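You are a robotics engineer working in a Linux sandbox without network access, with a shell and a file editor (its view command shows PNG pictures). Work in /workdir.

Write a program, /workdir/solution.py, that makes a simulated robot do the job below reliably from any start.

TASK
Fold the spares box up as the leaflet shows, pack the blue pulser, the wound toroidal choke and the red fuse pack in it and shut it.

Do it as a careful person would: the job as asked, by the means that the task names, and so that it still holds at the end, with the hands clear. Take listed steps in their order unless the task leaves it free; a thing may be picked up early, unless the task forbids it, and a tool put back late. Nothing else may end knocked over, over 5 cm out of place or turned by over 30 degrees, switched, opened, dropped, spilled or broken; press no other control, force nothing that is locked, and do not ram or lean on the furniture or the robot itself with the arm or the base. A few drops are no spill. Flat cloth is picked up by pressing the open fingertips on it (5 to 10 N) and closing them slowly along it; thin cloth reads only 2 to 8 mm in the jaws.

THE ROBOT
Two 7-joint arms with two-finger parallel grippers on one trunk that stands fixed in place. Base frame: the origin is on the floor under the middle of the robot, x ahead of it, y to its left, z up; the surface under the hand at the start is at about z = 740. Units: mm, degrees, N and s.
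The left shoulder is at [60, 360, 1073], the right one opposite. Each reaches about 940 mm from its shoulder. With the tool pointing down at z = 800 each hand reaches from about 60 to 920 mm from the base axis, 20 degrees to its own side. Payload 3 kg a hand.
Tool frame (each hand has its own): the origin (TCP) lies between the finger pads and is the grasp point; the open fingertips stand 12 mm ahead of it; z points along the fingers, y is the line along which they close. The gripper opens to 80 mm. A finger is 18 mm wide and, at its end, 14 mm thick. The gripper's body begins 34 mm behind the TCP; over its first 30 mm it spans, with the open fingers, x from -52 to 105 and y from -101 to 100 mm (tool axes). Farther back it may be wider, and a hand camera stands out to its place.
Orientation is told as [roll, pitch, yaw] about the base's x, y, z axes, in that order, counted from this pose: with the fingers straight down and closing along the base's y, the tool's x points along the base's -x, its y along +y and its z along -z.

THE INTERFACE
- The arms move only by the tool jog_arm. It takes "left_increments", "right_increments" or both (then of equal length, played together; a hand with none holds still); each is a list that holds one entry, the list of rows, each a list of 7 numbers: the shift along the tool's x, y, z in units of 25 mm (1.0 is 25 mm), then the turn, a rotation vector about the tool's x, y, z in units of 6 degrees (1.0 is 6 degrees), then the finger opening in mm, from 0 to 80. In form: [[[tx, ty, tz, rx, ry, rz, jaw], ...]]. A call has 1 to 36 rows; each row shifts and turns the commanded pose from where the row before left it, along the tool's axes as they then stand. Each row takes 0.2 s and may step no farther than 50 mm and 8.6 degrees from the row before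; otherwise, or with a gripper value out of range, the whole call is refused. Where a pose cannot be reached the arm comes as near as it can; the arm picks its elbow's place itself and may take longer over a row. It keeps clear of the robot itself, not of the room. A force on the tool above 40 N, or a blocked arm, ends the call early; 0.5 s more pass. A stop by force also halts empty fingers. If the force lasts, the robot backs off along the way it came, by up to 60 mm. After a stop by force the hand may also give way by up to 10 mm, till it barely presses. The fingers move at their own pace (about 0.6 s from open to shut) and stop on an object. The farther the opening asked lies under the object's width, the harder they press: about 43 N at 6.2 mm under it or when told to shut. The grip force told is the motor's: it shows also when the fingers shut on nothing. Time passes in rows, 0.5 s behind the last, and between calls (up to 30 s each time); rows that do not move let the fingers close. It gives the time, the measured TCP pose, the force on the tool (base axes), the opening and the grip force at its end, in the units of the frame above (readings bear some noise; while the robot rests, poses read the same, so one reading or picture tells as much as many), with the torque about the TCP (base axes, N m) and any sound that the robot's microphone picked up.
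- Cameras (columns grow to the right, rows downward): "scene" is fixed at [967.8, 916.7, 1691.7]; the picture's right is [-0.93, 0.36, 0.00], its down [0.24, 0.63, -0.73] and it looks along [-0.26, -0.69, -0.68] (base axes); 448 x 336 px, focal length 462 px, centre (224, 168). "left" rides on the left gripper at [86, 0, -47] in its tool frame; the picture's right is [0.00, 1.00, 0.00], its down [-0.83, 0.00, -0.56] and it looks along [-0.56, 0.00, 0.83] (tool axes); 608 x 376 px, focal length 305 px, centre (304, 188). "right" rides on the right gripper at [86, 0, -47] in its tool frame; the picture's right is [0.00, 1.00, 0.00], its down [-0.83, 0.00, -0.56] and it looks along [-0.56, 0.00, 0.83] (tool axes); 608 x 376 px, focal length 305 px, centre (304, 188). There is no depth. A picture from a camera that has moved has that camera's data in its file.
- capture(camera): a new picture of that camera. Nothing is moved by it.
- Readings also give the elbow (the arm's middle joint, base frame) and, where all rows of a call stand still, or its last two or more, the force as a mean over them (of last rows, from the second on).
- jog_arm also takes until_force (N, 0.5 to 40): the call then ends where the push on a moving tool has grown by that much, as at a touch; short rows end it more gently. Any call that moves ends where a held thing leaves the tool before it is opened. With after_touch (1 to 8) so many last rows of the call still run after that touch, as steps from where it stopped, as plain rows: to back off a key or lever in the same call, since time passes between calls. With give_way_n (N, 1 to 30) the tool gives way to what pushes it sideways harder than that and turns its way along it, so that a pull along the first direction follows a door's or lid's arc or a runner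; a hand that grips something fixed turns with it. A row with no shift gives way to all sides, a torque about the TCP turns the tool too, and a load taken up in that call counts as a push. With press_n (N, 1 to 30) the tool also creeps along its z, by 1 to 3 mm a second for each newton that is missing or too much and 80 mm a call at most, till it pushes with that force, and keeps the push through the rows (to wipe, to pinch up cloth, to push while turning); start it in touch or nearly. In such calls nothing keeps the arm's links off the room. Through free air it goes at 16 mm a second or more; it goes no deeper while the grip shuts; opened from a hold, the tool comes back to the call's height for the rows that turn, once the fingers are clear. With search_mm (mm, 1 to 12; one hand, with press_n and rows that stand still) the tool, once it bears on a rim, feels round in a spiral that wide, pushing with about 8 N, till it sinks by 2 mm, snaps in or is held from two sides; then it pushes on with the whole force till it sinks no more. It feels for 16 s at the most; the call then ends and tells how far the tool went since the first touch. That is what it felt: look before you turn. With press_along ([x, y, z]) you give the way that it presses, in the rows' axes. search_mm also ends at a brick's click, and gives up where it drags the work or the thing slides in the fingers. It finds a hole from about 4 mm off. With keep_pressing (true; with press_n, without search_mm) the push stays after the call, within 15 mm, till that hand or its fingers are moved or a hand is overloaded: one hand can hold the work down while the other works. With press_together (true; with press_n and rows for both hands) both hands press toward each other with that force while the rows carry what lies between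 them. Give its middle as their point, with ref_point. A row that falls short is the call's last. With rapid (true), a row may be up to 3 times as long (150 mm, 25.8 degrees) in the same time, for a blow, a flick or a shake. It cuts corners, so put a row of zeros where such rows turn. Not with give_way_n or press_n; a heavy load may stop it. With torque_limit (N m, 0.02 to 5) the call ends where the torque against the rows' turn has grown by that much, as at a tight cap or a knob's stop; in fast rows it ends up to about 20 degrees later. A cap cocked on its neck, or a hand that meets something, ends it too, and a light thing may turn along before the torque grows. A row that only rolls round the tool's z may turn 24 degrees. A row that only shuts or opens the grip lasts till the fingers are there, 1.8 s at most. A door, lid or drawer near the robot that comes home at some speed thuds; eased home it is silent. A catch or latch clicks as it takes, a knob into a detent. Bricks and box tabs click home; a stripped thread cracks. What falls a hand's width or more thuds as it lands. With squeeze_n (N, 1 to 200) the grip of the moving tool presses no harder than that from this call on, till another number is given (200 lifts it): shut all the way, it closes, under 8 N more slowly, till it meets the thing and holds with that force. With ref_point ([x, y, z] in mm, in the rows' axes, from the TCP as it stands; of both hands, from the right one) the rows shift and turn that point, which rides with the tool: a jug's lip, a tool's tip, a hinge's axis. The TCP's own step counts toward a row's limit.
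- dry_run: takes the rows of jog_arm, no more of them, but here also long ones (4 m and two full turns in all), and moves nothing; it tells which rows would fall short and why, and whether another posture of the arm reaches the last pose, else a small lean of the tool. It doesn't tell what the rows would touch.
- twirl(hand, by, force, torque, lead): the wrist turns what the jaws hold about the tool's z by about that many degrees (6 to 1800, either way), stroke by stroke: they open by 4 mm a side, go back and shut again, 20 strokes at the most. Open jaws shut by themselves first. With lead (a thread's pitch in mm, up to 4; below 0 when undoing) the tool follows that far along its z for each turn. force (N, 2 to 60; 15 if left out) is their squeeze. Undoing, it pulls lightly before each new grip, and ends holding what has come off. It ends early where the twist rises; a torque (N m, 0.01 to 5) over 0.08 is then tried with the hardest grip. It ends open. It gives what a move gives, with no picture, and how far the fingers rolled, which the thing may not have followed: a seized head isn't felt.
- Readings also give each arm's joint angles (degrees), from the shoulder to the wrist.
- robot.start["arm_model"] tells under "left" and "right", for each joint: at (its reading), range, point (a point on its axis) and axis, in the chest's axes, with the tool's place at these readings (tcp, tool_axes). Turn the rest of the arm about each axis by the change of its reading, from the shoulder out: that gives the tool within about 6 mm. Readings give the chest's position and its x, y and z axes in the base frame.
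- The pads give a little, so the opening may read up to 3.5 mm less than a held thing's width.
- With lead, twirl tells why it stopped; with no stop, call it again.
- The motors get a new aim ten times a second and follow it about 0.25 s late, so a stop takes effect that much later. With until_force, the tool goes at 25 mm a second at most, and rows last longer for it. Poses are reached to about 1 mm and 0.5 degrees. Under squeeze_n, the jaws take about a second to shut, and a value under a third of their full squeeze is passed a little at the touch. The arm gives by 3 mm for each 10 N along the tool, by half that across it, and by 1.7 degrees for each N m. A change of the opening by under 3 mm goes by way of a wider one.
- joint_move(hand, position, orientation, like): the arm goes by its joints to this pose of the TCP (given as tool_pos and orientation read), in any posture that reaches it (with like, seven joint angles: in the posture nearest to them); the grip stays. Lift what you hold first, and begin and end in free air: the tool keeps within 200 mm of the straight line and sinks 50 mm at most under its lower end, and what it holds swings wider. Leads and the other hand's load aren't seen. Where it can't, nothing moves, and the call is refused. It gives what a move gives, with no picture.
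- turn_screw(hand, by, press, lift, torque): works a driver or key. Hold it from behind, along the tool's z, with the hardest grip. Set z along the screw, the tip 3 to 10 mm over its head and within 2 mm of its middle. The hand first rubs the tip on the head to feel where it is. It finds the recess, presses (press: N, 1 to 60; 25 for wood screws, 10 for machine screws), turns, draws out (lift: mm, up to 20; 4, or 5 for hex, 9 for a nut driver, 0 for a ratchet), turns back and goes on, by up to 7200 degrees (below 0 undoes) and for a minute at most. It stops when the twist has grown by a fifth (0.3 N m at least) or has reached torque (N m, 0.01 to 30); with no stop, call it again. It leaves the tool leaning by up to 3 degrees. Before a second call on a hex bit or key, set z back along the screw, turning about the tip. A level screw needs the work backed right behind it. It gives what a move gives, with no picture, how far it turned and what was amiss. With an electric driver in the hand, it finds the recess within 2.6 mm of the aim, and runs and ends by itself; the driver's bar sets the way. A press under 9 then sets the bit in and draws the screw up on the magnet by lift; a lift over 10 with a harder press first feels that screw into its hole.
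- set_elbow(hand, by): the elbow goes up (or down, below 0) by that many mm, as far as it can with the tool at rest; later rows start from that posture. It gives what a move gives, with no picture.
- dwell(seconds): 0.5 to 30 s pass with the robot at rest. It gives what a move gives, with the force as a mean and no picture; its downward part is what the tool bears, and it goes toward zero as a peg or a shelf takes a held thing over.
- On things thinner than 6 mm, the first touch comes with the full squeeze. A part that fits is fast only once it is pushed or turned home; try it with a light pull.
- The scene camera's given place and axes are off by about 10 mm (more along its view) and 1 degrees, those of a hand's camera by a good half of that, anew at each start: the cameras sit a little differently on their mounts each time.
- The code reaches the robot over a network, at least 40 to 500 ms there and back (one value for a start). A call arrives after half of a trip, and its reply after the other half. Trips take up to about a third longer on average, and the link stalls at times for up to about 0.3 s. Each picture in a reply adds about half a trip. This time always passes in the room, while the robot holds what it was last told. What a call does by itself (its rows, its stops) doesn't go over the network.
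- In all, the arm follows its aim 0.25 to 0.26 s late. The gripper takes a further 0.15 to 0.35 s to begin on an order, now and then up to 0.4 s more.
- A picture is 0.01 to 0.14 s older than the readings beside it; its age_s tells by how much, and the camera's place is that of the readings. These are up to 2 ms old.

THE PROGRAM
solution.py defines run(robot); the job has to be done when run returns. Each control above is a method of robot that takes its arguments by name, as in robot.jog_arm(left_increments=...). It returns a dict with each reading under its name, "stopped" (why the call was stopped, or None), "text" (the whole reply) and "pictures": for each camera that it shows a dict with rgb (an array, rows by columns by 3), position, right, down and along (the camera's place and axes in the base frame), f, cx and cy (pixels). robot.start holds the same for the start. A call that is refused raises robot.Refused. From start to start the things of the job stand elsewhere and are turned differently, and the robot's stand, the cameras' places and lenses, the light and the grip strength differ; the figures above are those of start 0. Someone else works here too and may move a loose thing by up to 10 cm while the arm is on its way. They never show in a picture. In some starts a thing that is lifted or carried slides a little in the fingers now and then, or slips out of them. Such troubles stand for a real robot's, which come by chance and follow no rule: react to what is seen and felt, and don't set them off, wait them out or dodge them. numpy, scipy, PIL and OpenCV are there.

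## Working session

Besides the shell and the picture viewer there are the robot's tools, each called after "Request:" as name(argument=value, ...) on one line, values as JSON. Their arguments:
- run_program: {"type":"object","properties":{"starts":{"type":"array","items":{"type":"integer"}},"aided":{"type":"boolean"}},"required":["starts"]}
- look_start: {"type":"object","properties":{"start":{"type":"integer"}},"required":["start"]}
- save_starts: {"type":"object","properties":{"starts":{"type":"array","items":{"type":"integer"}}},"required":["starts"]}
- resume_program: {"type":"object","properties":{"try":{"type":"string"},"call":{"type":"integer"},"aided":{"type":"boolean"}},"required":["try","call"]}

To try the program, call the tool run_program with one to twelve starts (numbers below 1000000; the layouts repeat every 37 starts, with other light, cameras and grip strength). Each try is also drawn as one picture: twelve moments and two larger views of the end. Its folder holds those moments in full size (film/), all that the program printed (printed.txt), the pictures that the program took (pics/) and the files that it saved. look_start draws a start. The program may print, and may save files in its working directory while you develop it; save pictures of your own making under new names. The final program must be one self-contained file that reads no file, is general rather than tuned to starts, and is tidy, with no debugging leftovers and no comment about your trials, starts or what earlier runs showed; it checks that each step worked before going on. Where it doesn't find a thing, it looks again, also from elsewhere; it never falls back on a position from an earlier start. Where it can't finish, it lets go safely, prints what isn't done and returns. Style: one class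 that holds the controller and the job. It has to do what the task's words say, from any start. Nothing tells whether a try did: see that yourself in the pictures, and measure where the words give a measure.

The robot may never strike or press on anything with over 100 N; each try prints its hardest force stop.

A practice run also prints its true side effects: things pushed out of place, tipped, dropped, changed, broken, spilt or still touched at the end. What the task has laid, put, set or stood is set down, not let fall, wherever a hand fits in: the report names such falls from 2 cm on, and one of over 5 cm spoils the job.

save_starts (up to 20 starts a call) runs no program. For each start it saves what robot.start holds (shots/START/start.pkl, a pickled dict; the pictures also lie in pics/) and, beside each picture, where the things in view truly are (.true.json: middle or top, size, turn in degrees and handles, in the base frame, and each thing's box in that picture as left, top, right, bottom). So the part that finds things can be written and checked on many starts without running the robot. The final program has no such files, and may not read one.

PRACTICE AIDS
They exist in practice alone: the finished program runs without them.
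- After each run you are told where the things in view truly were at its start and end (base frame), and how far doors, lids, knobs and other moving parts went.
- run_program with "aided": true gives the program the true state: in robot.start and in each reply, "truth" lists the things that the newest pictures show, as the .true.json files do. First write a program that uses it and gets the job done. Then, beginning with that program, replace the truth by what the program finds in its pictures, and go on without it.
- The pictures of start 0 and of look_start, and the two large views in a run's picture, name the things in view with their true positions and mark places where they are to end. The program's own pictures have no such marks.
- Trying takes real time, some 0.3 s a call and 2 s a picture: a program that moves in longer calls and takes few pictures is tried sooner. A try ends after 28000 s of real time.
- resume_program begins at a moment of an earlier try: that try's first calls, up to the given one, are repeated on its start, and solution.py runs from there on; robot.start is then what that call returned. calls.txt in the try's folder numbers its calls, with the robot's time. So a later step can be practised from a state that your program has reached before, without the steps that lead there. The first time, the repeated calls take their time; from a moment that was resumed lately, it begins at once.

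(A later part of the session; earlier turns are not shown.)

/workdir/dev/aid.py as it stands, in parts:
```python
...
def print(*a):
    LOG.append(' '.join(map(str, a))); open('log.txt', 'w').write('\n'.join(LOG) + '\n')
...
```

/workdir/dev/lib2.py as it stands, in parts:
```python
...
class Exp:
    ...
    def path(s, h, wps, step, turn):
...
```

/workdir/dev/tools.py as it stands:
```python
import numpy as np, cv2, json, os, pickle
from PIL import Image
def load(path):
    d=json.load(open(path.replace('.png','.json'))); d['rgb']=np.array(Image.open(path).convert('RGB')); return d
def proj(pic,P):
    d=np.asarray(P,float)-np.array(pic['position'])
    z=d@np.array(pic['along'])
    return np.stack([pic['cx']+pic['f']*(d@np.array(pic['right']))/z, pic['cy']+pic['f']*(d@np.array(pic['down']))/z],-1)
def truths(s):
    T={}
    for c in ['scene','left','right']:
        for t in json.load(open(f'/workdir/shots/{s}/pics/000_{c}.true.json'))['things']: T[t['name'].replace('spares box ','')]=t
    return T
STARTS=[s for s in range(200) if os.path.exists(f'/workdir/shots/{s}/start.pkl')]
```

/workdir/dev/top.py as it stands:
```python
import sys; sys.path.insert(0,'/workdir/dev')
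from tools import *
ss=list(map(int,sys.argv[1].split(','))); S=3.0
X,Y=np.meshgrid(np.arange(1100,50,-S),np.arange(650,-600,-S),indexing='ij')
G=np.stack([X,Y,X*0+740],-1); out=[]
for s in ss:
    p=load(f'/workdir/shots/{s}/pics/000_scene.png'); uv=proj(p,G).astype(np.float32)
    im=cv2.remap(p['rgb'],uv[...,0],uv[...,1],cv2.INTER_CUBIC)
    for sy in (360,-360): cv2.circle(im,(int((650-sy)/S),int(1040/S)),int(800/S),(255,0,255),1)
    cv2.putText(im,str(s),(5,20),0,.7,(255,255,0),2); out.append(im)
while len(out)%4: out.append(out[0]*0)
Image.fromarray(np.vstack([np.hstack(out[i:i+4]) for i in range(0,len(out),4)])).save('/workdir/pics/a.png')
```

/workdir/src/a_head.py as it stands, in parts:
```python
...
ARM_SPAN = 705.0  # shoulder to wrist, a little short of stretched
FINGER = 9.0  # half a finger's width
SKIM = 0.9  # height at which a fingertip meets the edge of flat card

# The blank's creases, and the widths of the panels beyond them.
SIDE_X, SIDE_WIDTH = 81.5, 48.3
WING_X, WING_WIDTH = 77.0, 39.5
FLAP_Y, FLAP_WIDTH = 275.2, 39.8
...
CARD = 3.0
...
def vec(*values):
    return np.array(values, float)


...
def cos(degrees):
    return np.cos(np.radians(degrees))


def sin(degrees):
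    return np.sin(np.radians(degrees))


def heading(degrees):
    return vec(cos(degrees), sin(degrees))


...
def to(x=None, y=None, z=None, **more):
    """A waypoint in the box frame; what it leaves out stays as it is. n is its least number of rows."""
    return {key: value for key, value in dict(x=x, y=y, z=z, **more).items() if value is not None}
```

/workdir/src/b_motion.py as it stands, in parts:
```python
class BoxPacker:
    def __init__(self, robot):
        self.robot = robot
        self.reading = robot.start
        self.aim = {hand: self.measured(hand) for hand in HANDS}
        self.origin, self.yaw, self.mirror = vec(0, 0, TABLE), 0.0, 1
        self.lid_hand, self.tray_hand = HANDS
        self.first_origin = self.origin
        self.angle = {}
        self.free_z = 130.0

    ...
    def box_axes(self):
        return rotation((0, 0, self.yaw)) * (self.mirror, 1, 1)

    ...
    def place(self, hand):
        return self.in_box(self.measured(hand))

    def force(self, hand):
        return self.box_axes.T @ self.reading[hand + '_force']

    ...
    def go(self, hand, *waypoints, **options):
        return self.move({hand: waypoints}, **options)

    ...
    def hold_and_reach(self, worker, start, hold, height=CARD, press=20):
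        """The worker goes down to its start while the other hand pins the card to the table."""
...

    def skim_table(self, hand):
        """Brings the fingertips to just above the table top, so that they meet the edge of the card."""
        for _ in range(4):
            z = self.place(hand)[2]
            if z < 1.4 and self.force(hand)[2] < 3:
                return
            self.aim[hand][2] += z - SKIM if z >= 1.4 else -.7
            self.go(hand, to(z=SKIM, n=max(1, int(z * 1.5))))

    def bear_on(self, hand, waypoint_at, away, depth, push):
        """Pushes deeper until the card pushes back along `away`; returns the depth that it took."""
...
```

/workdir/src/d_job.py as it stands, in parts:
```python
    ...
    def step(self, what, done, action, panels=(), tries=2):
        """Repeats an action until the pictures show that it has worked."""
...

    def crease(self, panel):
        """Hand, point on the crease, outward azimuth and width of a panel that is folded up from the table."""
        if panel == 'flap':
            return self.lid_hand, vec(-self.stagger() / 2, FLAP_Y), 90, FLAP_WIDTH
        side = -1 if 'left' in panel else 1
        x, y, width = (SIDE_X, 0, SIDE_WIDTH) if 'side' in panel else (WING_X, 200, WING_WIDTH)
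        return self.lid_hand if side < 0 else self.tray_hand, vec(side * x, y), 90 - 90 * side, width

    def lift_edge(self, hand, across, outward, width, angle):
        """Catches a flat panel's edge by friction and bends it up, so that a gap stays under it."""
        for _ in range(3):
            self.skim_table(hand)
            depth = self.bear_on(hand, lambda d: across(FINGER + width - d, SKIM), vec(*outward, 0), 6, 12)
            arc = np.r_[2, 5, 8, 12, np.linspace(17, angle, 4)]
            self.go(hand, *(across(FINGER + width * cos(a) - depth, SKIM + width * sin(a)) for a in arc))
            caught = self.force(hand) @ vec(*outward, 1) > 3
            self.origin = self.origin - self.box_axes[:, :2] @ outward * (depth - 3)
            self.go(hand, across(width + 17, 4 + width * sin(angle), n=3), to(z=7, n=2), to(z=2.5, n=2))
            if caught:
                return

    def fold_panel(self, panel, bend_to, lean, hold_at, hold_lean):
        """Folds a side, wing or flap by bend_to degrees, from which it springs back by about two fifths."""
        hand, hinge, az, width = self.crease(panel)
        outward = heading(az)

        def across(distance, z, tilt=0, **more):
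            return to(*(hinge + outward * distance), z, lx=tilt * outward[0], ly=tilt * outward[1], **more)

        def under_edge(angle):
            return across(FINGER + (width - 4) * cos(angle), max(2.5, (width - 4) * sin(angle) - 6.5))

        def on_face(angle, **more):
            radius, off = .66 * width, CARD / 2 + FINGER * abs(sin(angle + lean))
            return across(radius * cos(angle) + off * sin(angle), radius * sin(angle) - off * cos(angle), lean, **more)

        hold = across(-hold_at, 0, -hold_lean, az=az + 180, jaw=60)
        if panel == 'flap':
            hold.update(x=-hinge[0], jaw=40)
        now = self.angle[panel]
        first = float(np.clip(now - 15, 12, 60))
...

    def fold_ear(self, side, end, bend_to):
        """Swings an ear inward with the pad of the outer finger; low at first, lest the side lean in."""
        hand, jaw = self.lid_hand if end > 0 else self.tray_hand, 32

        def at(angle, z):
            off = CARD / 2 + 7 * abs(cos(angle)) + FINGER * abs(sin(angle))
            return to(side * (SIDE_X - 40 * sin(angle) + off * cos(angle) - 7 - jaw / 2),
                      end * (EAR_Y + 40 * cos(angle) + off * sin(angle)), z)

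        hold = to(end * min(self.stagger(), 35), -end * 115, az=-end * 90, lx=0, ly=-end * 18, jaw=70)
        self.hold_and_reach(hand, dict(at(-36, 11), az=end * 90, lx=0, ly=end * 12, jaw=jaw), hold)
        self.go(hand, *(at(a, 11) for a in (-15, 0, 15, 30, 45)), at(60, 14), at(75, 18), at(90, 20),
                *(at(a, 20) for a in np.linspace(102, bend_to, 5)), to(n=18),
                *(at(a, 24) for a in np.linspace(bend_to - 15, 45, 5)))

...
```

```bash
cd /workdir && sed -i 's/self.angle = {}/self.angle = dict.fromkeys(PANELS, 0.0)/' src/b_motion.py; time python3 dev/paper.py 's.fold_tray(),s.fold_lid(),setattr(s,"stage","shut"),s.shut_lid()' 6,4,29,27,1,18 v
```

```text
6 -58 RSfo:c-5 LSfo:c-6 LFE:c-4 RFE:c-4 RW:c-6 F:a-44 F:c-3 BWfo:a-20 BWfo:c-8
   ('RSfo', 'c') -5 [-30.   0.  -4. 180. -12.   0.  60.] [133.   0.  32.  -0.   0.   0.  20.]
   ('LSfo', 'c') -6 [-145.    0.   12.  180.    0.    0.   20.] [46. -0. -6. -0.  0.  0. 60.]
   ('LFE', 'c') -4 [-20. 115.  -3.  90.   0.  18.  70.] [ -92. -101.   11.  -90.   -0.  -12.   32.]
   ('RFE', 'c') -4 [-20. 115.  -3.  90.   0.  18.  70.] [  92. -101.   11.  -90.   -0.  -12.   32.]
   ('RW', 'c') -6 [-50. 200.  -3. 180. -16.  -0.  60.] [121. 200.  26.  -0.   0.   0.  20.]
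   ('F', 'a') -44 [ -8. 293.  28.  90.   0.   0.  20.] [  8. 175.  -6. -90.   0.   0.  40.]
   ('F', 'c') -3 [ -8. 330.   1.  90.   0.   0.  20.] [  8. 172.  -6. -90.   0.   0.  40.]
   ('BWfo', 'a') -20 [ -8. 330. 130.  90.  -0.   0.  20.] [  8. 175. 130. -90.   0.   0.  40.]
   ('BWfo', 'c') -8 [ -8. 308.  13.  90.  -0.  15.  40.] [  8. -20.  -2. -90.   0.   0.  60.]
4 -90 RSfo:c-5 LSfo:c-6 LFE:c-4 RFE:c-4 FWlo:a-13 slidi:a-13 RW:c-6 F:a-44 F:c-3 BWfo:a-29 BWfo:c-8
   ('RSfo', 'c') -5 [-30.   0.  -4. 180. -12.   0.  60.] [133.  -0.  32.  -0.   0.   0.  20.]
   ('LSfo', 'c') -6 [-145.    0.   12.  180.    0.    0.   20.] [46. -0. -6. -0.  0.  0. 60.]
   ('LFE', 'c') -4 [-35. 115.  -3.  90.   0.  18.  70.] [ -92. -101.   11.  -90.    0.  -12.   32.]
   ('RFE', 'c') -4 [-35. 115.  -3.  90.   0.  18.  70.] [  92. -101.   11.  -90.    0.  -12.   32.]
   ('FWlo', 'a') -13 [ -0.  75. 130.  90.   0.  20.  61.] [ -0. -76. 130.  -0.   0.   0.  70.]
   ('slidi', 'a') -13 [ -0.  75. 130.  90.   0.  20.  61.] [ -0. -76. 130.  -0.   0.   0.  70.]
   ('RW', 'c') -6 [-50. 200.  -3. 180. -16.   0.  60.] [121. 200.  26.  -0.   0.   0.  20.]
   ('F', 'a') -44 [-22. 293.  28.  90.   0.   0.  20.] [ 22. 175.  -6. -90.   0.   0.  40.]
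   ('F', 'c') -3 [-22. 330.   1.  90.   0.   0.  20.] [ 22. 172.  -6. -90.   0.   0.  40.]
   ('BWfo', 'a') -29 [-22. 330. 130.  90.   0.   0.  20.] [ 22. 175. 130. -90.   0.   0.  40.]
   ('BWfo', 'c') -8 [-22. 308.  13.  90.   0.  15.  40.] [ 22. -20.  -2. -90.   0.   0.  60.]
29 -15 LSra:a-24 RSfo:c-5 RSfo:a-1 LSfo:c-6 LSfo:a-26 LFE:c-4 RFE:c-4 LW:a-29 RW:a-2 RW:c-6 F:c-3 F:a-21 slidi:a-49 slidi:h-33 BWfo:a-49 BWfo:h-37 BWfo:c-8
   ('LSra', 'a') -24 [-101.   -0.   36.  180.    0.    0.   20.] [28.  0. -5.  0.  6. -0. 60.]
   ('RSfo', 'c') -5 [-31.  -0.  -4. 180. -12.  -0.  60.] [133.  -0.  32.   0.   0.   0.  20.]
   ('RSfo', 'a') -1 [-31.  -0.  -4. 180. -12.  -0.  60.] [101.  -0.  36.   0.   0.   0.  20.]
   ('LSfo', 'c') -6 [-145.    0.   12.  180.    0.    0.   20.] [46. -0. -6.  0.  0.  0. 60.]
   ('LSfo', 'a') -26 [-101.   -0.   36.  180.    0.    0.   20.] [46. -0. -6.  0.  0.  0. 60.]
   ('LFE', 'c') -4 [-15. 115.  -3.  90.   0.  18.  70.] [ -92. -101.   11.  -90.   -0.  -12.   32.]
   ('RFE', 'c') -4 [-15. 115.  -3.  90.   0.  18.  70.] [  92. -101.   11.  -90.   -0.  -12.   32.]
   ('LW', 'a') -29 [-95. 200.  28. 180.   0.   0.  20.] [ 50. 200.  -6.   0.   0.   0.  60.]
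   ('RW', 'a') -2 [-50. 200.  -3. 180. -16.   0.  60.] [ 51. 200.   3.   0.   4.  -0.  20.]
   ('RW', 'c') -6 [-50. 200.  -3. 180. -16.   0.  60.] [121. 200.  26.   0.   0.   0.  20.]
   ('F', 'c') -3 [ -8. 330.   1.  90.   0.   0.  20.] [  8. 172.  -6. -90.   0.   0.  40.]
   ('F', 'a') -21 [ -7. 293.  28.  90.   0.   0.  20.] [  8. 175.  -6. -90.   0.   0.  40.]
   ('slidi', 'a') -49 [-60.  -7. 130.  90.   0.   0.  50.] [  0. -76. 130.   0.   0.   0.  50.]
   ('slidi', 'h') -33 [-60.  -7. 130.  90.   0.   0.  50.] [  0. -76.  94.   0.   0.   0.  50.]
   ('BWfo', 'a') -49 [-60.  -7. 130.  90.   0.   0.  50.] [  0. -76. 130.   0.   0.   0.  50.]
   ('BWfo', 'h') -37 [-74.   7. 130.  90.   0.   0.  50.] [ 14. -90. 130.   0.   0.   0.  50.]
   ('BWfo', 'c') -8 [ -8. 308.  13.  90.  -0.  15.  40.] [  8. -20.  -2. -90.   0.   0.  60.]
27 84 slidi:L-31 RSfo:c-5 LSfo:c-6 LFE:R-3 LFE:c-4 RFE:c-4 FWlo:R-17 RW:c-6 F:c-3 F:a-23 BWfo:c-8 shut:R-103
   ('slidi', 'L') -31 [-74. 116. 220.  87.   0.   0.  80.] [358. 183. 211.  36.   0.   0.  80.]
   ('RSfo', 'c') -5 [-31.  -0.  -4. 180. -12.  -0.  60.] [133.  -0.  32.  -0.   0.   0.  20.]
   ('LSfo', 'c') -6 [-145.   -0.   12.  180.    0.    0.   20.] [46. -0. -6. -0.  0.  0. 60.]
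   ('LFE', 'R') -3 [-35. 115.  -3.  90.  -0.  18.  70.] [ -92. -101.   11.  -90.   -0.  -12.   32.]
   ('LFE', 'c') -4 [-35. 115.  -3.  90.  -0.  18.  70.] [ -92. -101.   11.  -90.   -0.  -12.   32.]
   ('RFE', 'c') -4 [-35. 115.  -3.  90.  -0.  18.  70.] [  92. -101.   11.  -90.   -0.  -12.   32.]
   ('FWlo', 'R') -17 [-0. 78. 45. 90.  0. 20. 80.] [   0. -189.   49.   -0.   -0.  -15.   60.]
   ('RW', 'c') -6 [-50. 200.  -3. 180. -16.   0.  60.] [121. 200.  26.  -0.   0.   0.  20.]
   ('F', 'c') -3 [-21. 330.   1.  90.   0.   0.  20.] [ 21. 172.  -6. -90.   0.   0.  40.]
   ('F', 'a') -23 [-21. 293.  28.  90.   0.   0.  20.] [ 21. 175.  -6. -90.   0.   0.  40.]
   ('BWfo', 'c') -8 [-21. 308.  13.  90.   0.  15.  40.] [ 21. -20.  -2. -90.   0.   0.  60.]
   ('shut', 'R') -103 [-21.  16. 134.  90.  -0.  22.  40.] [  21. -143.   26.  -90.   -0.  -25.   50.]
1 -91 RSfo:c-5 LSfo:c-6 LFE:a-2 LFE:c-4 RFE:c-4 FWlo:a-10 slidi:a-25 RW:c-6 F:a-41 F:c-3 BWfo:c-8
   ('RSfo', 'c') -5 [ -30.   -0.   -4. -180.  -12.   -0.   60.] [133.  -0.  32.   0.   0.   0.  20.]
   ('LSfo', 'c') -6 [-145.   -0.   12. -180.    0.    0.   20.] [46. -0. -6. -0.  0.  0. 60.]
   ('LFE', 'a') -2 [-35. 115. 130.  90.   0.  18.  70.] [ -92. -101.  130.  -90.   -0.  -12.   32.]
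   ('LFE', 'c') -4 [-35. 115.  -3.  90.   0.  18.  70.] [ -92. -101.   11.  -90.   -0.  -12.   32.]
   ('RFE', 'c') -4 [-35. 115.  -3.  90.   0.  18.  70.] [  92. -101.   11.  -90.   -0.  -12.   32.]
   ('FWlo', 'a') -10 [  0.  75. 130.  90.  -0.  20.  61.] [  0. -76. 130.   0.   0.  -0.  70.]
   ('slidi', 'a') -25 [-22. 330. 130.  90.   0.   0.  20.] [ 22. 175. 130. -90.   0.   0.  40.]
   ('RW', 'c') -6 [ -50.  200.   -3. -180.  -16.    0.   60.] [121. 200.  26.   0.   0.   0.  20.]
   ('F', 'a') -41 [-22. 293.  28.  90.   0.   0.  20.] [ 22. 175.  -6. -90.   0.   0.  40.]
   ('F', 'c') -3 [-22. 330.   1.  90.   0.   0.  20.] [ 22. 172.  -6. -90.   0.   0.  40.]
   ('BWfo', 'c') -8 [-22. 308.  13.  90.  -0.  15.  40.] [ 22. -20.  -2. -90.   0.   0.  60.]
18 -48 RSfo:c-5 LSfo:c-6 LFE:c-4 RFE:c-4 RW:c-6 F:a-38 F:c-3 slidi:a-47 slidi:h-32 BWfo:a-47 BWfo:h-37 BWfo:c-8
   ('RSfo', 'c') -5 [-30.   0.  -4. 180. -12.   0.  60.] [133.   0.  32.  -0.   0.   0.  20.]
   ('LSfo', 'c') -6 [-145.    0.   12.  180.    0.    0.   20.] [47.  0. -6. -0.  0.  0. 60.]
   ('LFE', 'c') -4 [-25. 115.  -3.  90.   0.  18.  70.] [ -92. -101.   11.  -90.    0.  -12.   32.]
   ('RFE', 'c') -4 [-25. 115.  -3.  90.   0.  18.  70.] [  92. -101.   11.  -90.    0.  -12.   32.]
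   ('RW', 'c') -6 [-50. 200.  -3. 180. -16.  -0.  60.] [121. 200.  26.  -0.   0.   0.  20.]
   ('F', 'a') -38 [ -8. 293.  28.  90.   0.   0.  20.] [  7. 175.  -6. -90.   0.   0.  40.]
   ('F', 'c') -3 [ -8. 330.   1.  90.   0.   0.  20.] [  7. 172.  -6. -90.   0.   0.  40.]
   ('slidi', 'a') -47 [-60.  -5. 130.  90.   0.   0.  50.] [ -0. -76. 130.  -0.   0.   0.  50.]
   ('slidi', 'h') -32 [-60.  -5. 130.  90.   0.   0.  50.] [ -0. -76.  94.  -0.   0.   0.  50.]
   ('BWfo', 'a') -47 [-60.  -5. 130.  90.   0.   0.  50.] [ -0. -76. 130.  -0.   0.   0.  50.]
   ('BWfo', 'h') -37 [-74.   9. 130.  90.   0.   0.  50.] [ 14. -90. 130.  -0.   0.   0.  50.]
   ('BWfo', 'c') -8 [ -9. 308.  13.  90.   0.  15.  40.] [  9. -20.  -2. -90.   0.   0.  60.]
real	0m16.882s
user	0m16.979s
sys	0m0.055s
```

```bash
cd /workdir && python3 - <<'E'
import sys; sys.path.insert(0,'dev')
from tools import *
def R(a): a=np.radians(a); return np.array([[np.cos(a),-np.sin(a)],[np.sin(a),np.cos(a)]])
for s in [s for s in STARTS if s<37 or s==44]:
    T=truths(s); b=T['spares box']; t=T.get('leaflet')
    if not t: print(s,'-'); continue
    M=R(t['yaw']); c=np.array(t['centre'][:2])
    loc=lambda k:(M.T@(np.array(T[k]['centre'][:2])-c)).round().astype(int).tolist()
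    print(s,t['centre'][:2],t['size'],t['yaw'],'dyaw',(b['yaw']-t['yaw'])%360,'box',loc('spares box'),[loc(k)+[int((T[k]['yaw']-t['yaw'])%180)] for k in('blue pulser','wound toroidal choke','red fuse pack')])
E
python3 dev/top.py 27,35,29,18,11,32,2,20
```

```text
0 -
1 [589.0, -381.0] [420.0, 193.0, 265.0] 179.0 dyaw 90.0 box [43, -411] [[-180, -201, 92], [144, -139, 14], [-50, -181, 152]]
2 [823.0, -22.0] [420.0, 193.0, 265.0] -131.0 dyaw 88.0 box [104, -396] [[-319, -177, 153], [199, -176, 75], [110, -194, 174]]
3 [902.0, -110.0] [420.0, 193.0, 265.0] -135.0 dyaw 76.0 box [98, -369] [[-124, -151, 86], [16, -164, 138], [328, -222, 55]]
4 [515.0, -393.0] [420.0, 193.0, 265.0] 176.0 dyaw 94.0 box [36, -377] [[-27, -200, 113], [-123, -207, 19], [161, -155, 48]]
5 [627.0, -397.0] [420.0, 193.0, 265.0] -179.0 dyaw 113.0 box [109, -403] [[-223, -282, 108], [-88, -270, 59], [176, -153, 122]]
6 -
8 [858.0, -200.0] [420.0, 193.0, 265.0] -135.0 dyaw 92.0 box [57, -382] [[-303, -214, 107], [-17, -156, 5], [123, -173, 38]]
9 [838.0, -160.0] [420.0, 193.0, 265.0] -136.0 dyaw 100.0 box [13, -353] [[-307, -201, 29], [14, -167, 151], [209, -157, 58]]
10 [517.0, -382.0] [420.0, 193.0, 265.0] 180.0 dyaw 94.0 box [52, -408] [[-286, -237, 44], [-311, -118, 25], [-65, -220, 170]]
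11 -
12 -
13 [586.0, -344.0] [420.0, 193.0, 265.0] -180.0 dyaw 103.0 box [97, -365] [[-286, -143, 168], [14, -147, 17], [262, -203, 79]]
14 [644.0, -399.0] [420.0, 193.0, 265.0] 172.0 dyaw 117.0 box [207, -358] [[-178, -253, 115], [24, -244, 61], [193, -165, 13]]
15 [663.0, -438.0] [420.0, 193.0, 265.0] 177.0 dyaw 73.0 box [118, -406] [[-156, -184, 128], [57, -194, 54], [202, -185, 164]]
16 [511.0, -423.0] [420.0, 193.0, 265.0] -176.0 dyaw 107.0 box [-19, -365] [[-382, -66, 101], [-206, -235, 12], [-62, -156, 160]]
17 -
18 -
19 [541.0, -489.0] [420.0, 193.0, 265.0] -173.0 dyaw 71.0 box [-26, -410] [[-388, -159, 137], [-227, -167, 147], [185, -244, 59]]
20 [607.0, -408.0] [420.0, 193.0, 265.0] 174.0 dyaw 74.0 box [141, -359] [[-189, -246, 84], [40, -178, 66], [186, -166, 63]]
21 [537.0, -390.0] [420.0, 193.0, 265.0] -171.0 dyaw 99.0 box [-39, -401] [[-188, -175, 118], [-69, -212, 46], [20, -186, 115]]
22 [508.0, -371.0] [420.0, 193.0, 265.0] 179.0 dyaw 116.0 box [98, -374] [[-324, -127, 177], [-61, -211, 179], [217, -174, 0]]
23 [670.0, -408.0] [420.0, 193.0, 265.0] 178.0 dyaw 112.0 box [159, -403] [[78, -197, 87], [-154, -340, 26], [162, -153, 14]]
24 -
25 [531.0, -386.0] [420.0, 193.0, 265.0] 176.0 dyaw 104.0 box [14, -349] [[-225, -200, 59], [-134, -202, 47], [275, -86, 138]]
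26 [480.0, -372.0] [420.0, 193.0, 265.0] -172.0 dyaw 92.0 box [-76, -394] [[-313, -76, 62], [-108, -193, 155], [74, -191, 64]]
27 [721.0, -375.0] [420.0, 193.0, 265.0] 177.0 dyaw 267.0 box [78, -412] [[-106, -243, 34], [127, -166, 166], [250, -184, 97]]
28 [582.0, -371.0] [420.0, 193.0, 265.0] 177.0 dyaw 108.0 box [64, -375] [[-256, -277, 85], [279, -264, 70], [272, -190, 90]]
29 [833.0, -201.0] [420.0, 193.0, 265.0] -138.0 dyaw 123.0 box [-19, -361] [[-162, -165, 6], [-66, -164, 33], [229, -299, 89]]
30 -
31 [547.0, -369.0] [420.0, 193.0, 265.0] -173.0 dyaw 107.0 box [86, -362] [[-309, -214, 24], [-87, -207, 118], [65, -180, 49]]
32 [855.0, -192.0] [420.0, 193.0, 265.0] -135.0 dyaw 119.0 box [80, -356] [[74, -163, 5], [-175, -262, 113], [258, -165, 136]]
33 [648.0, -357.0] [420.0, 193.0, 265.0] -178.0 dyaw 111.0 box [231, -367] [[-194, -195, 124], [29, -209, 93], [121, -169, 163]]
34 [841.0, -227.0] [420.0, 193.0, 265.0] -135.0 dyaw 103.0 box [-9, -381] [[-53, -213, 8], [-146, -200, 63], [201, -228, 73]]
35 [556.0, -417.0] [420.0, 193.0, 265.0] -176.0 dyaw 244.0 box [-31, -330] [[-256, -160, 52], [158, -204, 160], [51, -162, 119]]
36 [880.0, -204.0] [420.0, 193.0, 265.0] -132.0 dyaw 87.0 box [-37, -426] [[-166, -155, 21], [-1, -200, 118], [114, -249, 128]]
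44 [669.0, -363.0] [420.0, 193.0, 265.0] -178.0 dyaw 76.0 box [183, -386] [[-225, -205, 61], [64, -156, 127], [286, -141, 104]]
```

View /workdir/pics/a.png

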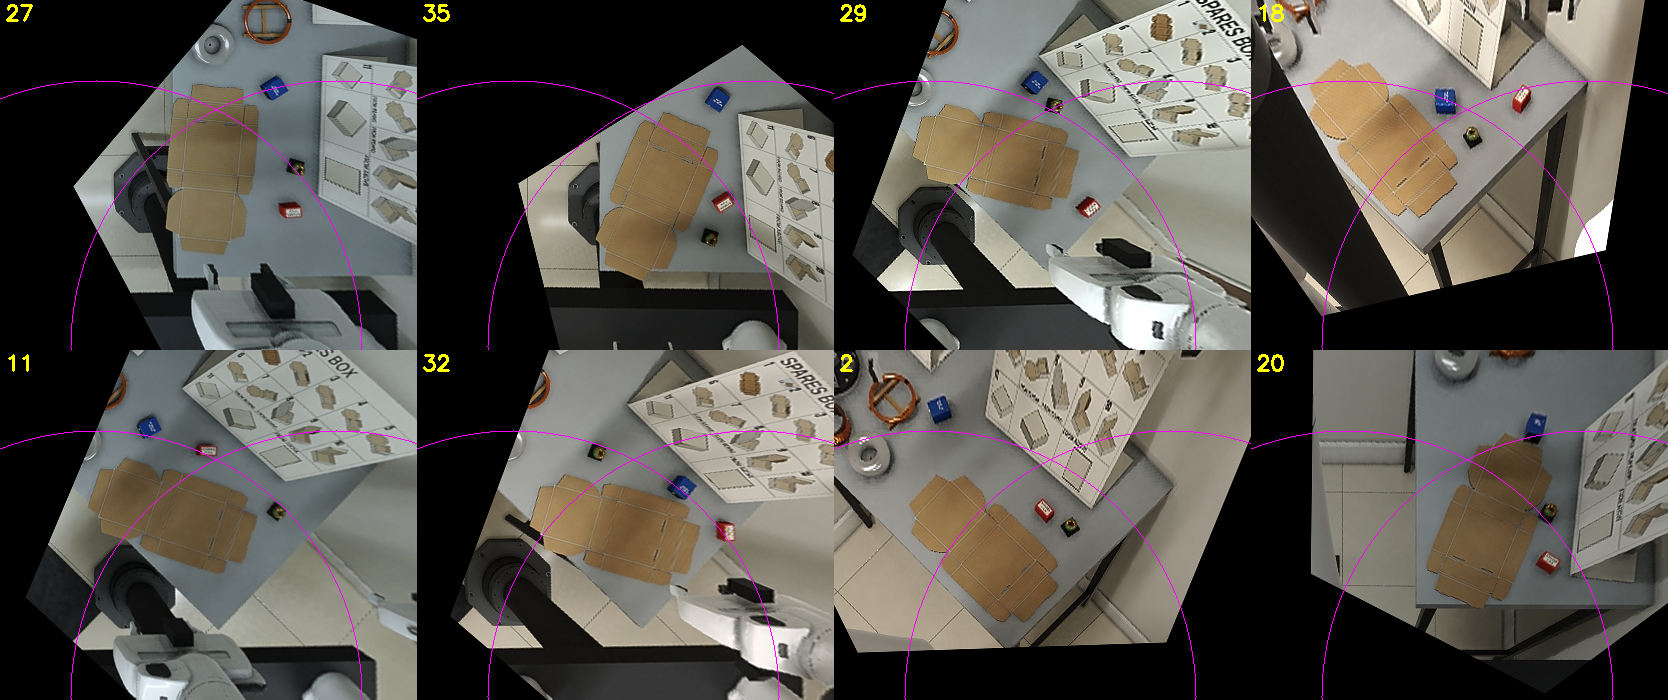

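```bash
cd /workdir && python3 - <<'E'
s=open('src/d_job.py').read()
a=s.index("    def crease(self, panel):"); b=s.index("    def fold_ear(self")
s=s[:a]+'''    def crease(self, panel):
        """Hand, point on the crease, outward azimuth, width and the hand's lean along the crease, to its own side."""
        if panel == 'flap':
            return self.lid_hand, vec(-15, FLAP_Y), 90, FLAP_WIDTH, vec(-14, 0)
        side = -1 if 'left' in panel else 1
        hand = self.lid_hand if side < 0 else self.tray_hand
        if 'side' in panel:
            return hand, vec(side * SIDE_X, 0), 90 - 90 * side, SIDE_WIDTH, vec(0, 0)
        return hand, vec(side * WING_X, 200), 90 - 90 * side, WING_WIDTH, vec(0, -12 if side > 0 else 0)

    def lift_edge(self, hand, across, outward, width, angle):
        """Catches a flat panel's edge by friction and bends it up, so that a gap stays under it."""
        for _ in range(3):
            self.skim_table(hand, across(0, 0)['z'])
            depth = self.bear_on(hand, lambda d: across(FINGER + width - d, SKIM), vec(*outward, 0), 6, 13)
            arc = np.r_[2, 5, 8, 12, np.linspace(17, angle, 4)]
            self.go(hand, *(across(FINGER + width * cos(a) - depth, SKIM + width * sin(a)) for a in arc))
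            caught = self.force(hand) @ vec(*outward, 1) > 3
            self.origin = self.origin - self.box_axes[:, :2] @ outward * (depth - 3)
            self.go(hand, across(width + 17, 4 + width * sin(angle), n=3), across(width + 17, 7, n=2),
                    across(width + 17, 2.5, n=2))
            if caught:
                return

    def fold_panel(self, panel, bend_to, lean, hold_at, hold_lean):
        """Folds a side, wing or flap by bend_to degrees, from which it springs back by about two fifths."""
        hand, hinge, az, width, sway = self.crease(panel)
        outward, dip = heading(az), FINGER_END * sin(np.linalg.norm(sway))

        def across(distance, z, tilt=0, **more):
            lx, ly = tilt * outward + sway
            return to(*(hinge + outward * distance), z + dip, lx=lx, ly=ly, **more)

        def under_edge(angle):
            return across(FINGER + (width - 4) * cos(angle), max(2.5, (width - 4) * sin(angle) - 6.5),
                          np.interp(angle, (25, 76), (0, min(lean, 10))))

        def on_face(angle, **more):
            radius, off = .66 * width, CARD / 2 + FINGER * abs(sin(angle + lean))
            return across(radius * cos(angle) + off * sin(angle), radius * sin(angle) - off * cos(angle), lean, **more)

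        lx, ly = -hold_lean * outward
        hold = to(*(hinge - outward * hold_at), az=az + 180, lx=lx, ly=ly, jaw=60)
        if panel == 'flap':
            hold['x'] = 20
        now = self.angle[panel]
        first = float(np.clip(now - 15, 12, 60))
        start = across(width + 15, SKIM if now < 10 else under_edge(first)['z'] - dip, az=az, jaw=0 if dip else 20)
        self.hold_and_reach(hand, start, hold)
        if now < 10:
            self.lift_edge(hand, across, outward, width, 38)
        path = [dict(under_edge(first), n=3)] + [under_edge(a) for a in np.linspace(first, 76, 8)[1:]]
        if bend_to > 90:
            sweep = np.linspace(95, bend_to, 2 + int(bend_to - 95) // 15)
            path += [on_face(a, n=2) for a in sweep] + [to(n=14)]
            path += [on_face(a) for a in sweep[::-2]] + [across(22, .8 * width, lean, n=2)]
        self.go(hand, *path, across(width + 15, width, n=3))

    def fold_sides(self):
        left, right = 'left side', 'right side'
        self.step('raising the first side', lambda: self.angle[left] > 22,
                  lambda: self.fold_panel(left, 76, 10, 112, 8), [left])
        self.step('folding the second side', lambda: self.angle[right] > 72,
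                  lambda: self.fold_panel(right, 158, 15, 115, 12), [right])
        self.step('folding the first side', lambda: self.angle[left] > 72,
                  lambda: self.fold_panel(left, 158, 20, 128, 0), [left])

'''+s[b:]
open('src/d_job.py','w').write(s)
s=open('src/a_head.py').read()
s=s.replace("FINGER = 9.0  # half a finger's width\n","FINGER = 9.0  # half a finger's width\nFINGER_END = 14.0  # a fingertip's thickness\n")
open('src/a_head.py','w').write(s)
s=open('src/b_motion.py').read()
s=s.replace('''    def skim_table(self, hand):
        """Brings the fingertips to just above the table top, so that they meet the edge of the card."""
        for _ in range(4):
            z = self.place(hand)[2]
''','''    def skim_table(self, hand, dip):
        """Brings the fingertips' lowest corner, dip under their middle, to just above the table top."""
        for _ in range(4):
            z = self.place(hand)[2] - dip
''').replace("self.go(hand, to(z=SKIM, n=max(1, int(z * 1.5))))","self.go(hand, to(z=SKIM + dip, n=max(1, int(z * 1.5))))")
open('src/b_motion.py','w').write(s)
E
dev/mk 'A,B=s.lid_hand,s.tray_hand; s.hold_and_reach(A,to(-15,335,7,az=90,lx=-14,ly=0,jaw=0),to(20,172,az=-90,lx=0,ly=0,jaw=60)); [s.go(A,to(z=z,n=3)) for z in (5,4,3,2,1,0,-1,6)]; print(s.place(A)); s.rise(); s.fold_lid()' Aided 061 120
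```

```text
(no output)
```

Request:
resume_program(try="061_start6", call=120, aided=true)

```text
start 6: the program ran to its end; ended at 385 s after 42 calls; force stops 0; side effects: none; picture: runs/062_start6/film.png
truly, at the start (base frame, mm): spares box middle [543.0, 48.0, 741.0], turned -58.0 degrees; blue pulser middle [872.0, 63.0, 750.0], turned 59.0 degrees; spares box inside top [545.0, 49.0, 743.0], turned -58.0 degrees; wound toroidal choke middle [612.0, -147.0, 750.0], turned -180.0 degrees; red fuse pack middle [770.0, -56.0, 750.0], turned -134.0 degrees; spares box right front ear middle [509.0, -97.0, 741.0], turned to -0.0 degrees (shut 90.0, open 0.0); spares box left side middle [488.0, 138.0, 741.0], turned to 0.0 degrees (shut 90.0, open 0.0); spares box left back ear middle [575.0, 192.0, 741.0], turned to 0.0 degrees (shut 90.0, open 0.0); spares box right side middle [599.0, -42.0, 741.0], turned to 0.0 degrees (shut 90.0, open 0.0); spares box wall top middle [432.0, -21.0, 741.0], turned to -0.0 degrees (shut 90.0, open 0.0); spares box inner wall middle [409.0, -35.0, 741.0], turned to 0.0 degrees (shut 90.0, open 0.0); spares box front wall middle [455.0, -6.0, 741.0], turned to -0.0 degrees (shut 90.0, open 0.0); spares box left front ear middle [399.0, 83.0, 741.0], turned to -0.0 degrees (shut 90.0, open 0.0); spares box left lid wing middle [667.0, 236.0, 741.0], turned to 0.0 degrees (shut 90.0, open 0.0); spares box back wall middle [631.0, 102.0, 741.0], turned to -0.0 degrees (shut 90.0, open 0.0); spares box right back ear middle [686.0, 12.0, 741.0], turned to 0.0 degrees (shut 90.0, open 0.0)
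truly, at the end (base frame, mm): spares box middle [513.0, 21.0, 741.0], turned -58.0 degrees; blue pulser middle [872.0, 63.0, 750.0], turned 59.0 degrees; spares box inside top [515.0, 22.0, 743.0], turned -58.0 degrees; wound toroidal choke middle [612.0, -147.0, 750.0], turned -180.0 degrees; red fuse pack middle [770.0, -56.0, 750.0], turned -134.0 degrees; spares box wall top middle [449.0, -20.0, 790.0], turned to 77.7 degrees (shut 90.0, open 0.0); spares box inner wall middle [452.0, -18.0, 767.0], turned to 101.3 degrees (shut 90.0, open 0.0); spares box lid flap middle [753.0, 172.0, 759.0], turned to 66.1 degrees (shut 90.0, open 0.0); spares box front wall middle [446.0, -21.0, 766.0], turned to 89.5 degrees (shut 90.0, open 0.0); spares box right front ear middle [477.0, -64.0, 766.0], turned to 89.6 degrees (shut 90.0, open 0.0); spares box right side middle [557.0, -49.0, 766.0], turned to 88.8 degrees (shut 90.0, open 0.0); spares box left front ear middle [421.0, 25.0, 766.0], turned to 89.6 degrees (shut 90.0, open 0.0); spares box left side middle [469.0, 90.0, 766.0], turned to 88.7 degrees (shut 90.0, open 0.0); spares box left lid wing middle [646.0, 194.0, 760.0], turned to 95.2 degrees (shut 90.0, open 0.0); spares box right lid wing middle [727.0, 65.0, 760.0], turned to 91.6 degrees (shut 90.0, open 0.0); spares box right back ear middle [608.0, 16.0, 766.0], turned to 85.3 degrees (shut 90.0, open 0.0)
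truly, parts that move: spares box right front ear turns from 90 (shut) to 0 (open) degrees: -0 at the start, -0 to 89.6 on the way, 89.6 at the end; spares box left side turns from 90 (shut) to 0 (open) degrees: 0 at the start, 0 to 88.9 on the way, 88.7 at the end; spares box left back ear turns from 90 (shut) to 0 (open) degrees: 0 at the start, 0 to 84.8 on the way, 84.7 at the end; spares box right side turns from 90 (shut) to 0 (open) degrees: 0 at the start, 0 to 88.9 on the way, 88.8 at the end; spares box wall top turns from 90 (shut) to 0 (open) degrees: -0 at the start, -0 to 77.9 on the way, 77.7 at the end; spares box inner wall turns from 90 (shut) to 0 (open) degrees: 0 at the start, 0 to 101.3 on the way, 101.3 at the end; spares box front wall turns from 90 (shut) to 0 (open) degrees: -0 at the start, -0 to 89.5 on the way, 89.5 at the end; spares box left front ear turns from 90 (shut) to 0 (open) degrees: -0 at the start, -0 to 89.6 on the way, 89.6 at the end
```

```bash
cd /workdir && dev/L
```

```text
#121 station t296 A[-15. 334.5 129.6] F[0 0 0] w0 B[20.5 172. 129.8] F[0 0 1] w60 | box=[0 0]0t0 LS=89 RS=89 LF=90 RF=90 LB=85 RB=85 FW=90 WT=78 IW=101 LW=95 RW=98
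#122 hold_and_reach t299 A[-15.1 334.3 7.1] F[0 -1 0] w0 B[19.9 173.2 3.1] F[1 -6 15] w60 | box=[1 1]0t0 RW=92
#123 bear_on t301 B[19.9 173.5 3.] F[1 -7 18] w60 | box=[1 2]0t0
#124 run t302 A[-15.1 334.9 5.9] F[-1 1 1] w0 | 
#125 run t303 A[-15.9 335.1 4.8] F[0 0 -1] w0 | 
#126 run t305 A[-15.5 334.9 4.] F[1 0 0] w0 | 
#127 run t306 A[-15.5 334.6 3.7] F[0 1 1] w0 | 
#128 run t307 A[-15.5 334.6 3.6] F[-1 0 3] w0 | 
#129 run t309 A[-15.5 334.6 3.6] F[0 -2 5] w0 | 
#130 run t310 A[-15.5 334.6 3.6] F[0 -3 7] w0 | 
#131 run t311 A[-16. 335.1 7.2] F[1 0 0] w0 | 
[-16. 335.1 7.2 90.2 -14. 0. 0.]
#134 hold_and_reach t318 A[-15.9 329.4 5.3] F[-1 0 0] w0 B[20.3 173.8 3.3] F[1 -6 15] w60 | box=[1 3]0t0
#135 bear_on t320 B[20.3 173.9 3.2] F[1 -8 18] w60 | 
#136 skim_table t321 A[-15.3 329.3 4.4] F[0 -1 0] w0 | 
#137 bear_on t323 A[-17.2 325.5 5.9] F[1 14 -1] w0 | box=[2 3]0t0 FL=3
#138 lift_edge t325 A[-17.2 314.6 30.4] F[0 8 4] w0 | FL=42
#139 lift_edge t328 A[-14.6 331.7 5.] F[0 1 0] w0 | box=[2 6]0t0 FL=17
#140 fold_panel t336 A[-16.1 319.8 39.2] F[-1 0 -1] w0 | FL=66
#141 fold_panel t337 A[-15.8 330.8 41.4] F[1 0 0] w0 | 
#146 hold_and_reach t346 A[-8.4 305.6 16.5] F[0 0 0] w40 B[6.8 -19.3 3.1] F[1 -3 9] w60 | 
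#147 bear_on t348 B[6.7 -19. 3.] F[2 -6 17] w60 | 
#148 raise_lid t351 A[-8.3 222.4 140.4] F[0 1 0] w40 | 
#149 raise_lid t357 A[-7.8 65.4 192.2] F[1 0 1] w40 | box=[1 1]0t0
#150 raise_lid t360 A[-7.4 250.4 146.4] F[0 1 -1] w40 | 
#155 hold_and_reach t369 A[-7.5 305.7 16.1] F[0 0 0] w40 B[7.7 -20.6 3.2] F[0 -3 9] w60 | 
#156 bear_on t371 B[7.6 -20.4 3.1] F[1 -6 17] w60 | box=[-1 1]0t0
#157 raise_lid t374 A[-7.5 222.9 140.7] F[0 1 0] w40 | 
#158 raise_lid t380 A[-7. 66.2 193.9] F[0 0 0] w40 | 
#159 raise_lid t382 A[-7.3 251.2 146.6] F[-1 0 0] w40 | 
)
 ~~~~~~~~~~^^
 File "solution.py", line 538, in fold_lid
 self.step('folding the back wall', lambda: self.angle['back wall'] > 20, self.raise_lid, ['back wall', 'lid'])
 ~~~~~~~~~^^^^^^^^^^^^^^^^^^^^^^^^^^^^^^^^^^^^^^^^^^^^^^^^^^^^^^^^^^^^^^^^^^^^^^^^^^^^^^^^^^^^^^^^^^^^^^^^^^^^^
 File "solution.py", line 306, in step
 raise RuntimeError(what)
RuntimeError: folding the back wall
```

View /workdir/runs/062_start6/film.png

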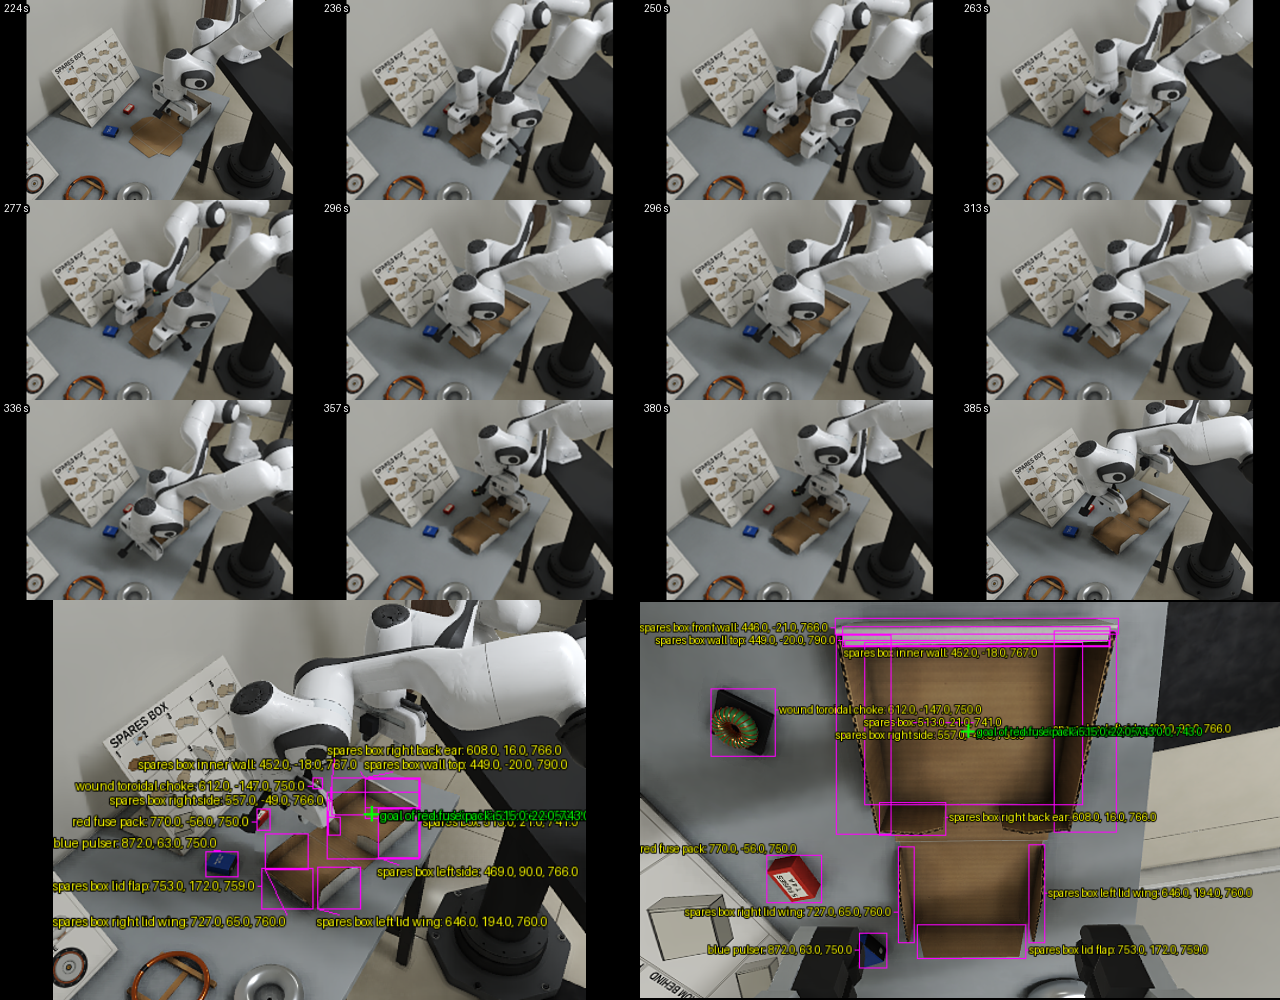

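```bash
cd /workdir && for r in runs/0[0-4]*; do f=$r/log.txt; [ -f $f ] && n=$(grep -c -E 'BW=? ?[1-9]' $f) && echo -n "$(basename $r):$n "; done; echo; dev/L 042 | grep -E 'BW' | cut -c1-200 | head -30
```

```text
012_start4:5 013_start4:4 018_start4:2 019_start4:1 021_start4:1 022_start4:6 024_start4:1 026_start4:1 027_start4:1 028_start4:2 029_start4:2 030_start4:2 031_start4:2 032_start4:2 040_start4:4 041_start4:13 042_start4:10 043_start4:5 044_start4:13 045_start4:2 
#4 t310 L[-17.6 249. 93.2] F[0 5 3] w10 | box=[-1 -4 4]-92t2 BW=4 LID=36
#5 t312 L[-15.9 297.7 11.2] F[-1 0 0] w10 | box=[-1 4 2]-93t0 BW=-2 LID=8
#6 t315 L[-12.9 137.6 119.1] F[0 1 1] w10 | box=[-1 0 1]-93t0 IW=96 BW=4 LID=86 FL=97
#7 t317 L[-14.1 100.5 121.6] F[0 4 2] w10 | box=[-1 -2 2]-93t0 LB=107 RB=108 BW=14 LID=93
#8 t318 L[-15.8 68.8 120.9] F[0 2 1] w10 | box=[-2 0 4]-92t2 LB=143 RB=144 BW=24 LID=98 LW=105 RW=104
#11 t322 L[-14.8 -0.5 98.1] F[-1 1 0] w10 | box=[-3 4 15]-91t10 LB=171 RB=171 BW=27 LID=127 LW=104 RW=104
#12 t323 L[-13.6 -16.4 83.6] F[0 0 2] w10 | box=[-3 1 1]-91t0 LB=172 RB=172 BW=33 LW=105 RW=105
#13 t324 L[-14.2 -22.2 74.1] F[3 6 14] w9 | box=[-3 0 1]-91t0 BW=36 LID=128 LW=116 RW=116
#14 t326 L[-13.9 -22.6 73.7] F[-1 2 8] w10 | box=[-4 1 1]-91t0 LS=88 RS=88 IW=97 BW=37 LID=127 LW=117 RW=117 // stopped in row 3 (left hand): th
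#15 t328 L[-13.8 -23.3 73.3] F[-1 0 8] w10 | box=[-3 1 1]-91t0 IW=98 BW=38 LW=118 FL=96 // stopped in row 6 (left hand): th
#16 t330 L[-13.9 -24.2 72.7] F[-2 2 9] w10 | box=[-4 1 1]-91t0 BW=39 LID=126 RW=118 // stopped in row 6 (left hand): th
```

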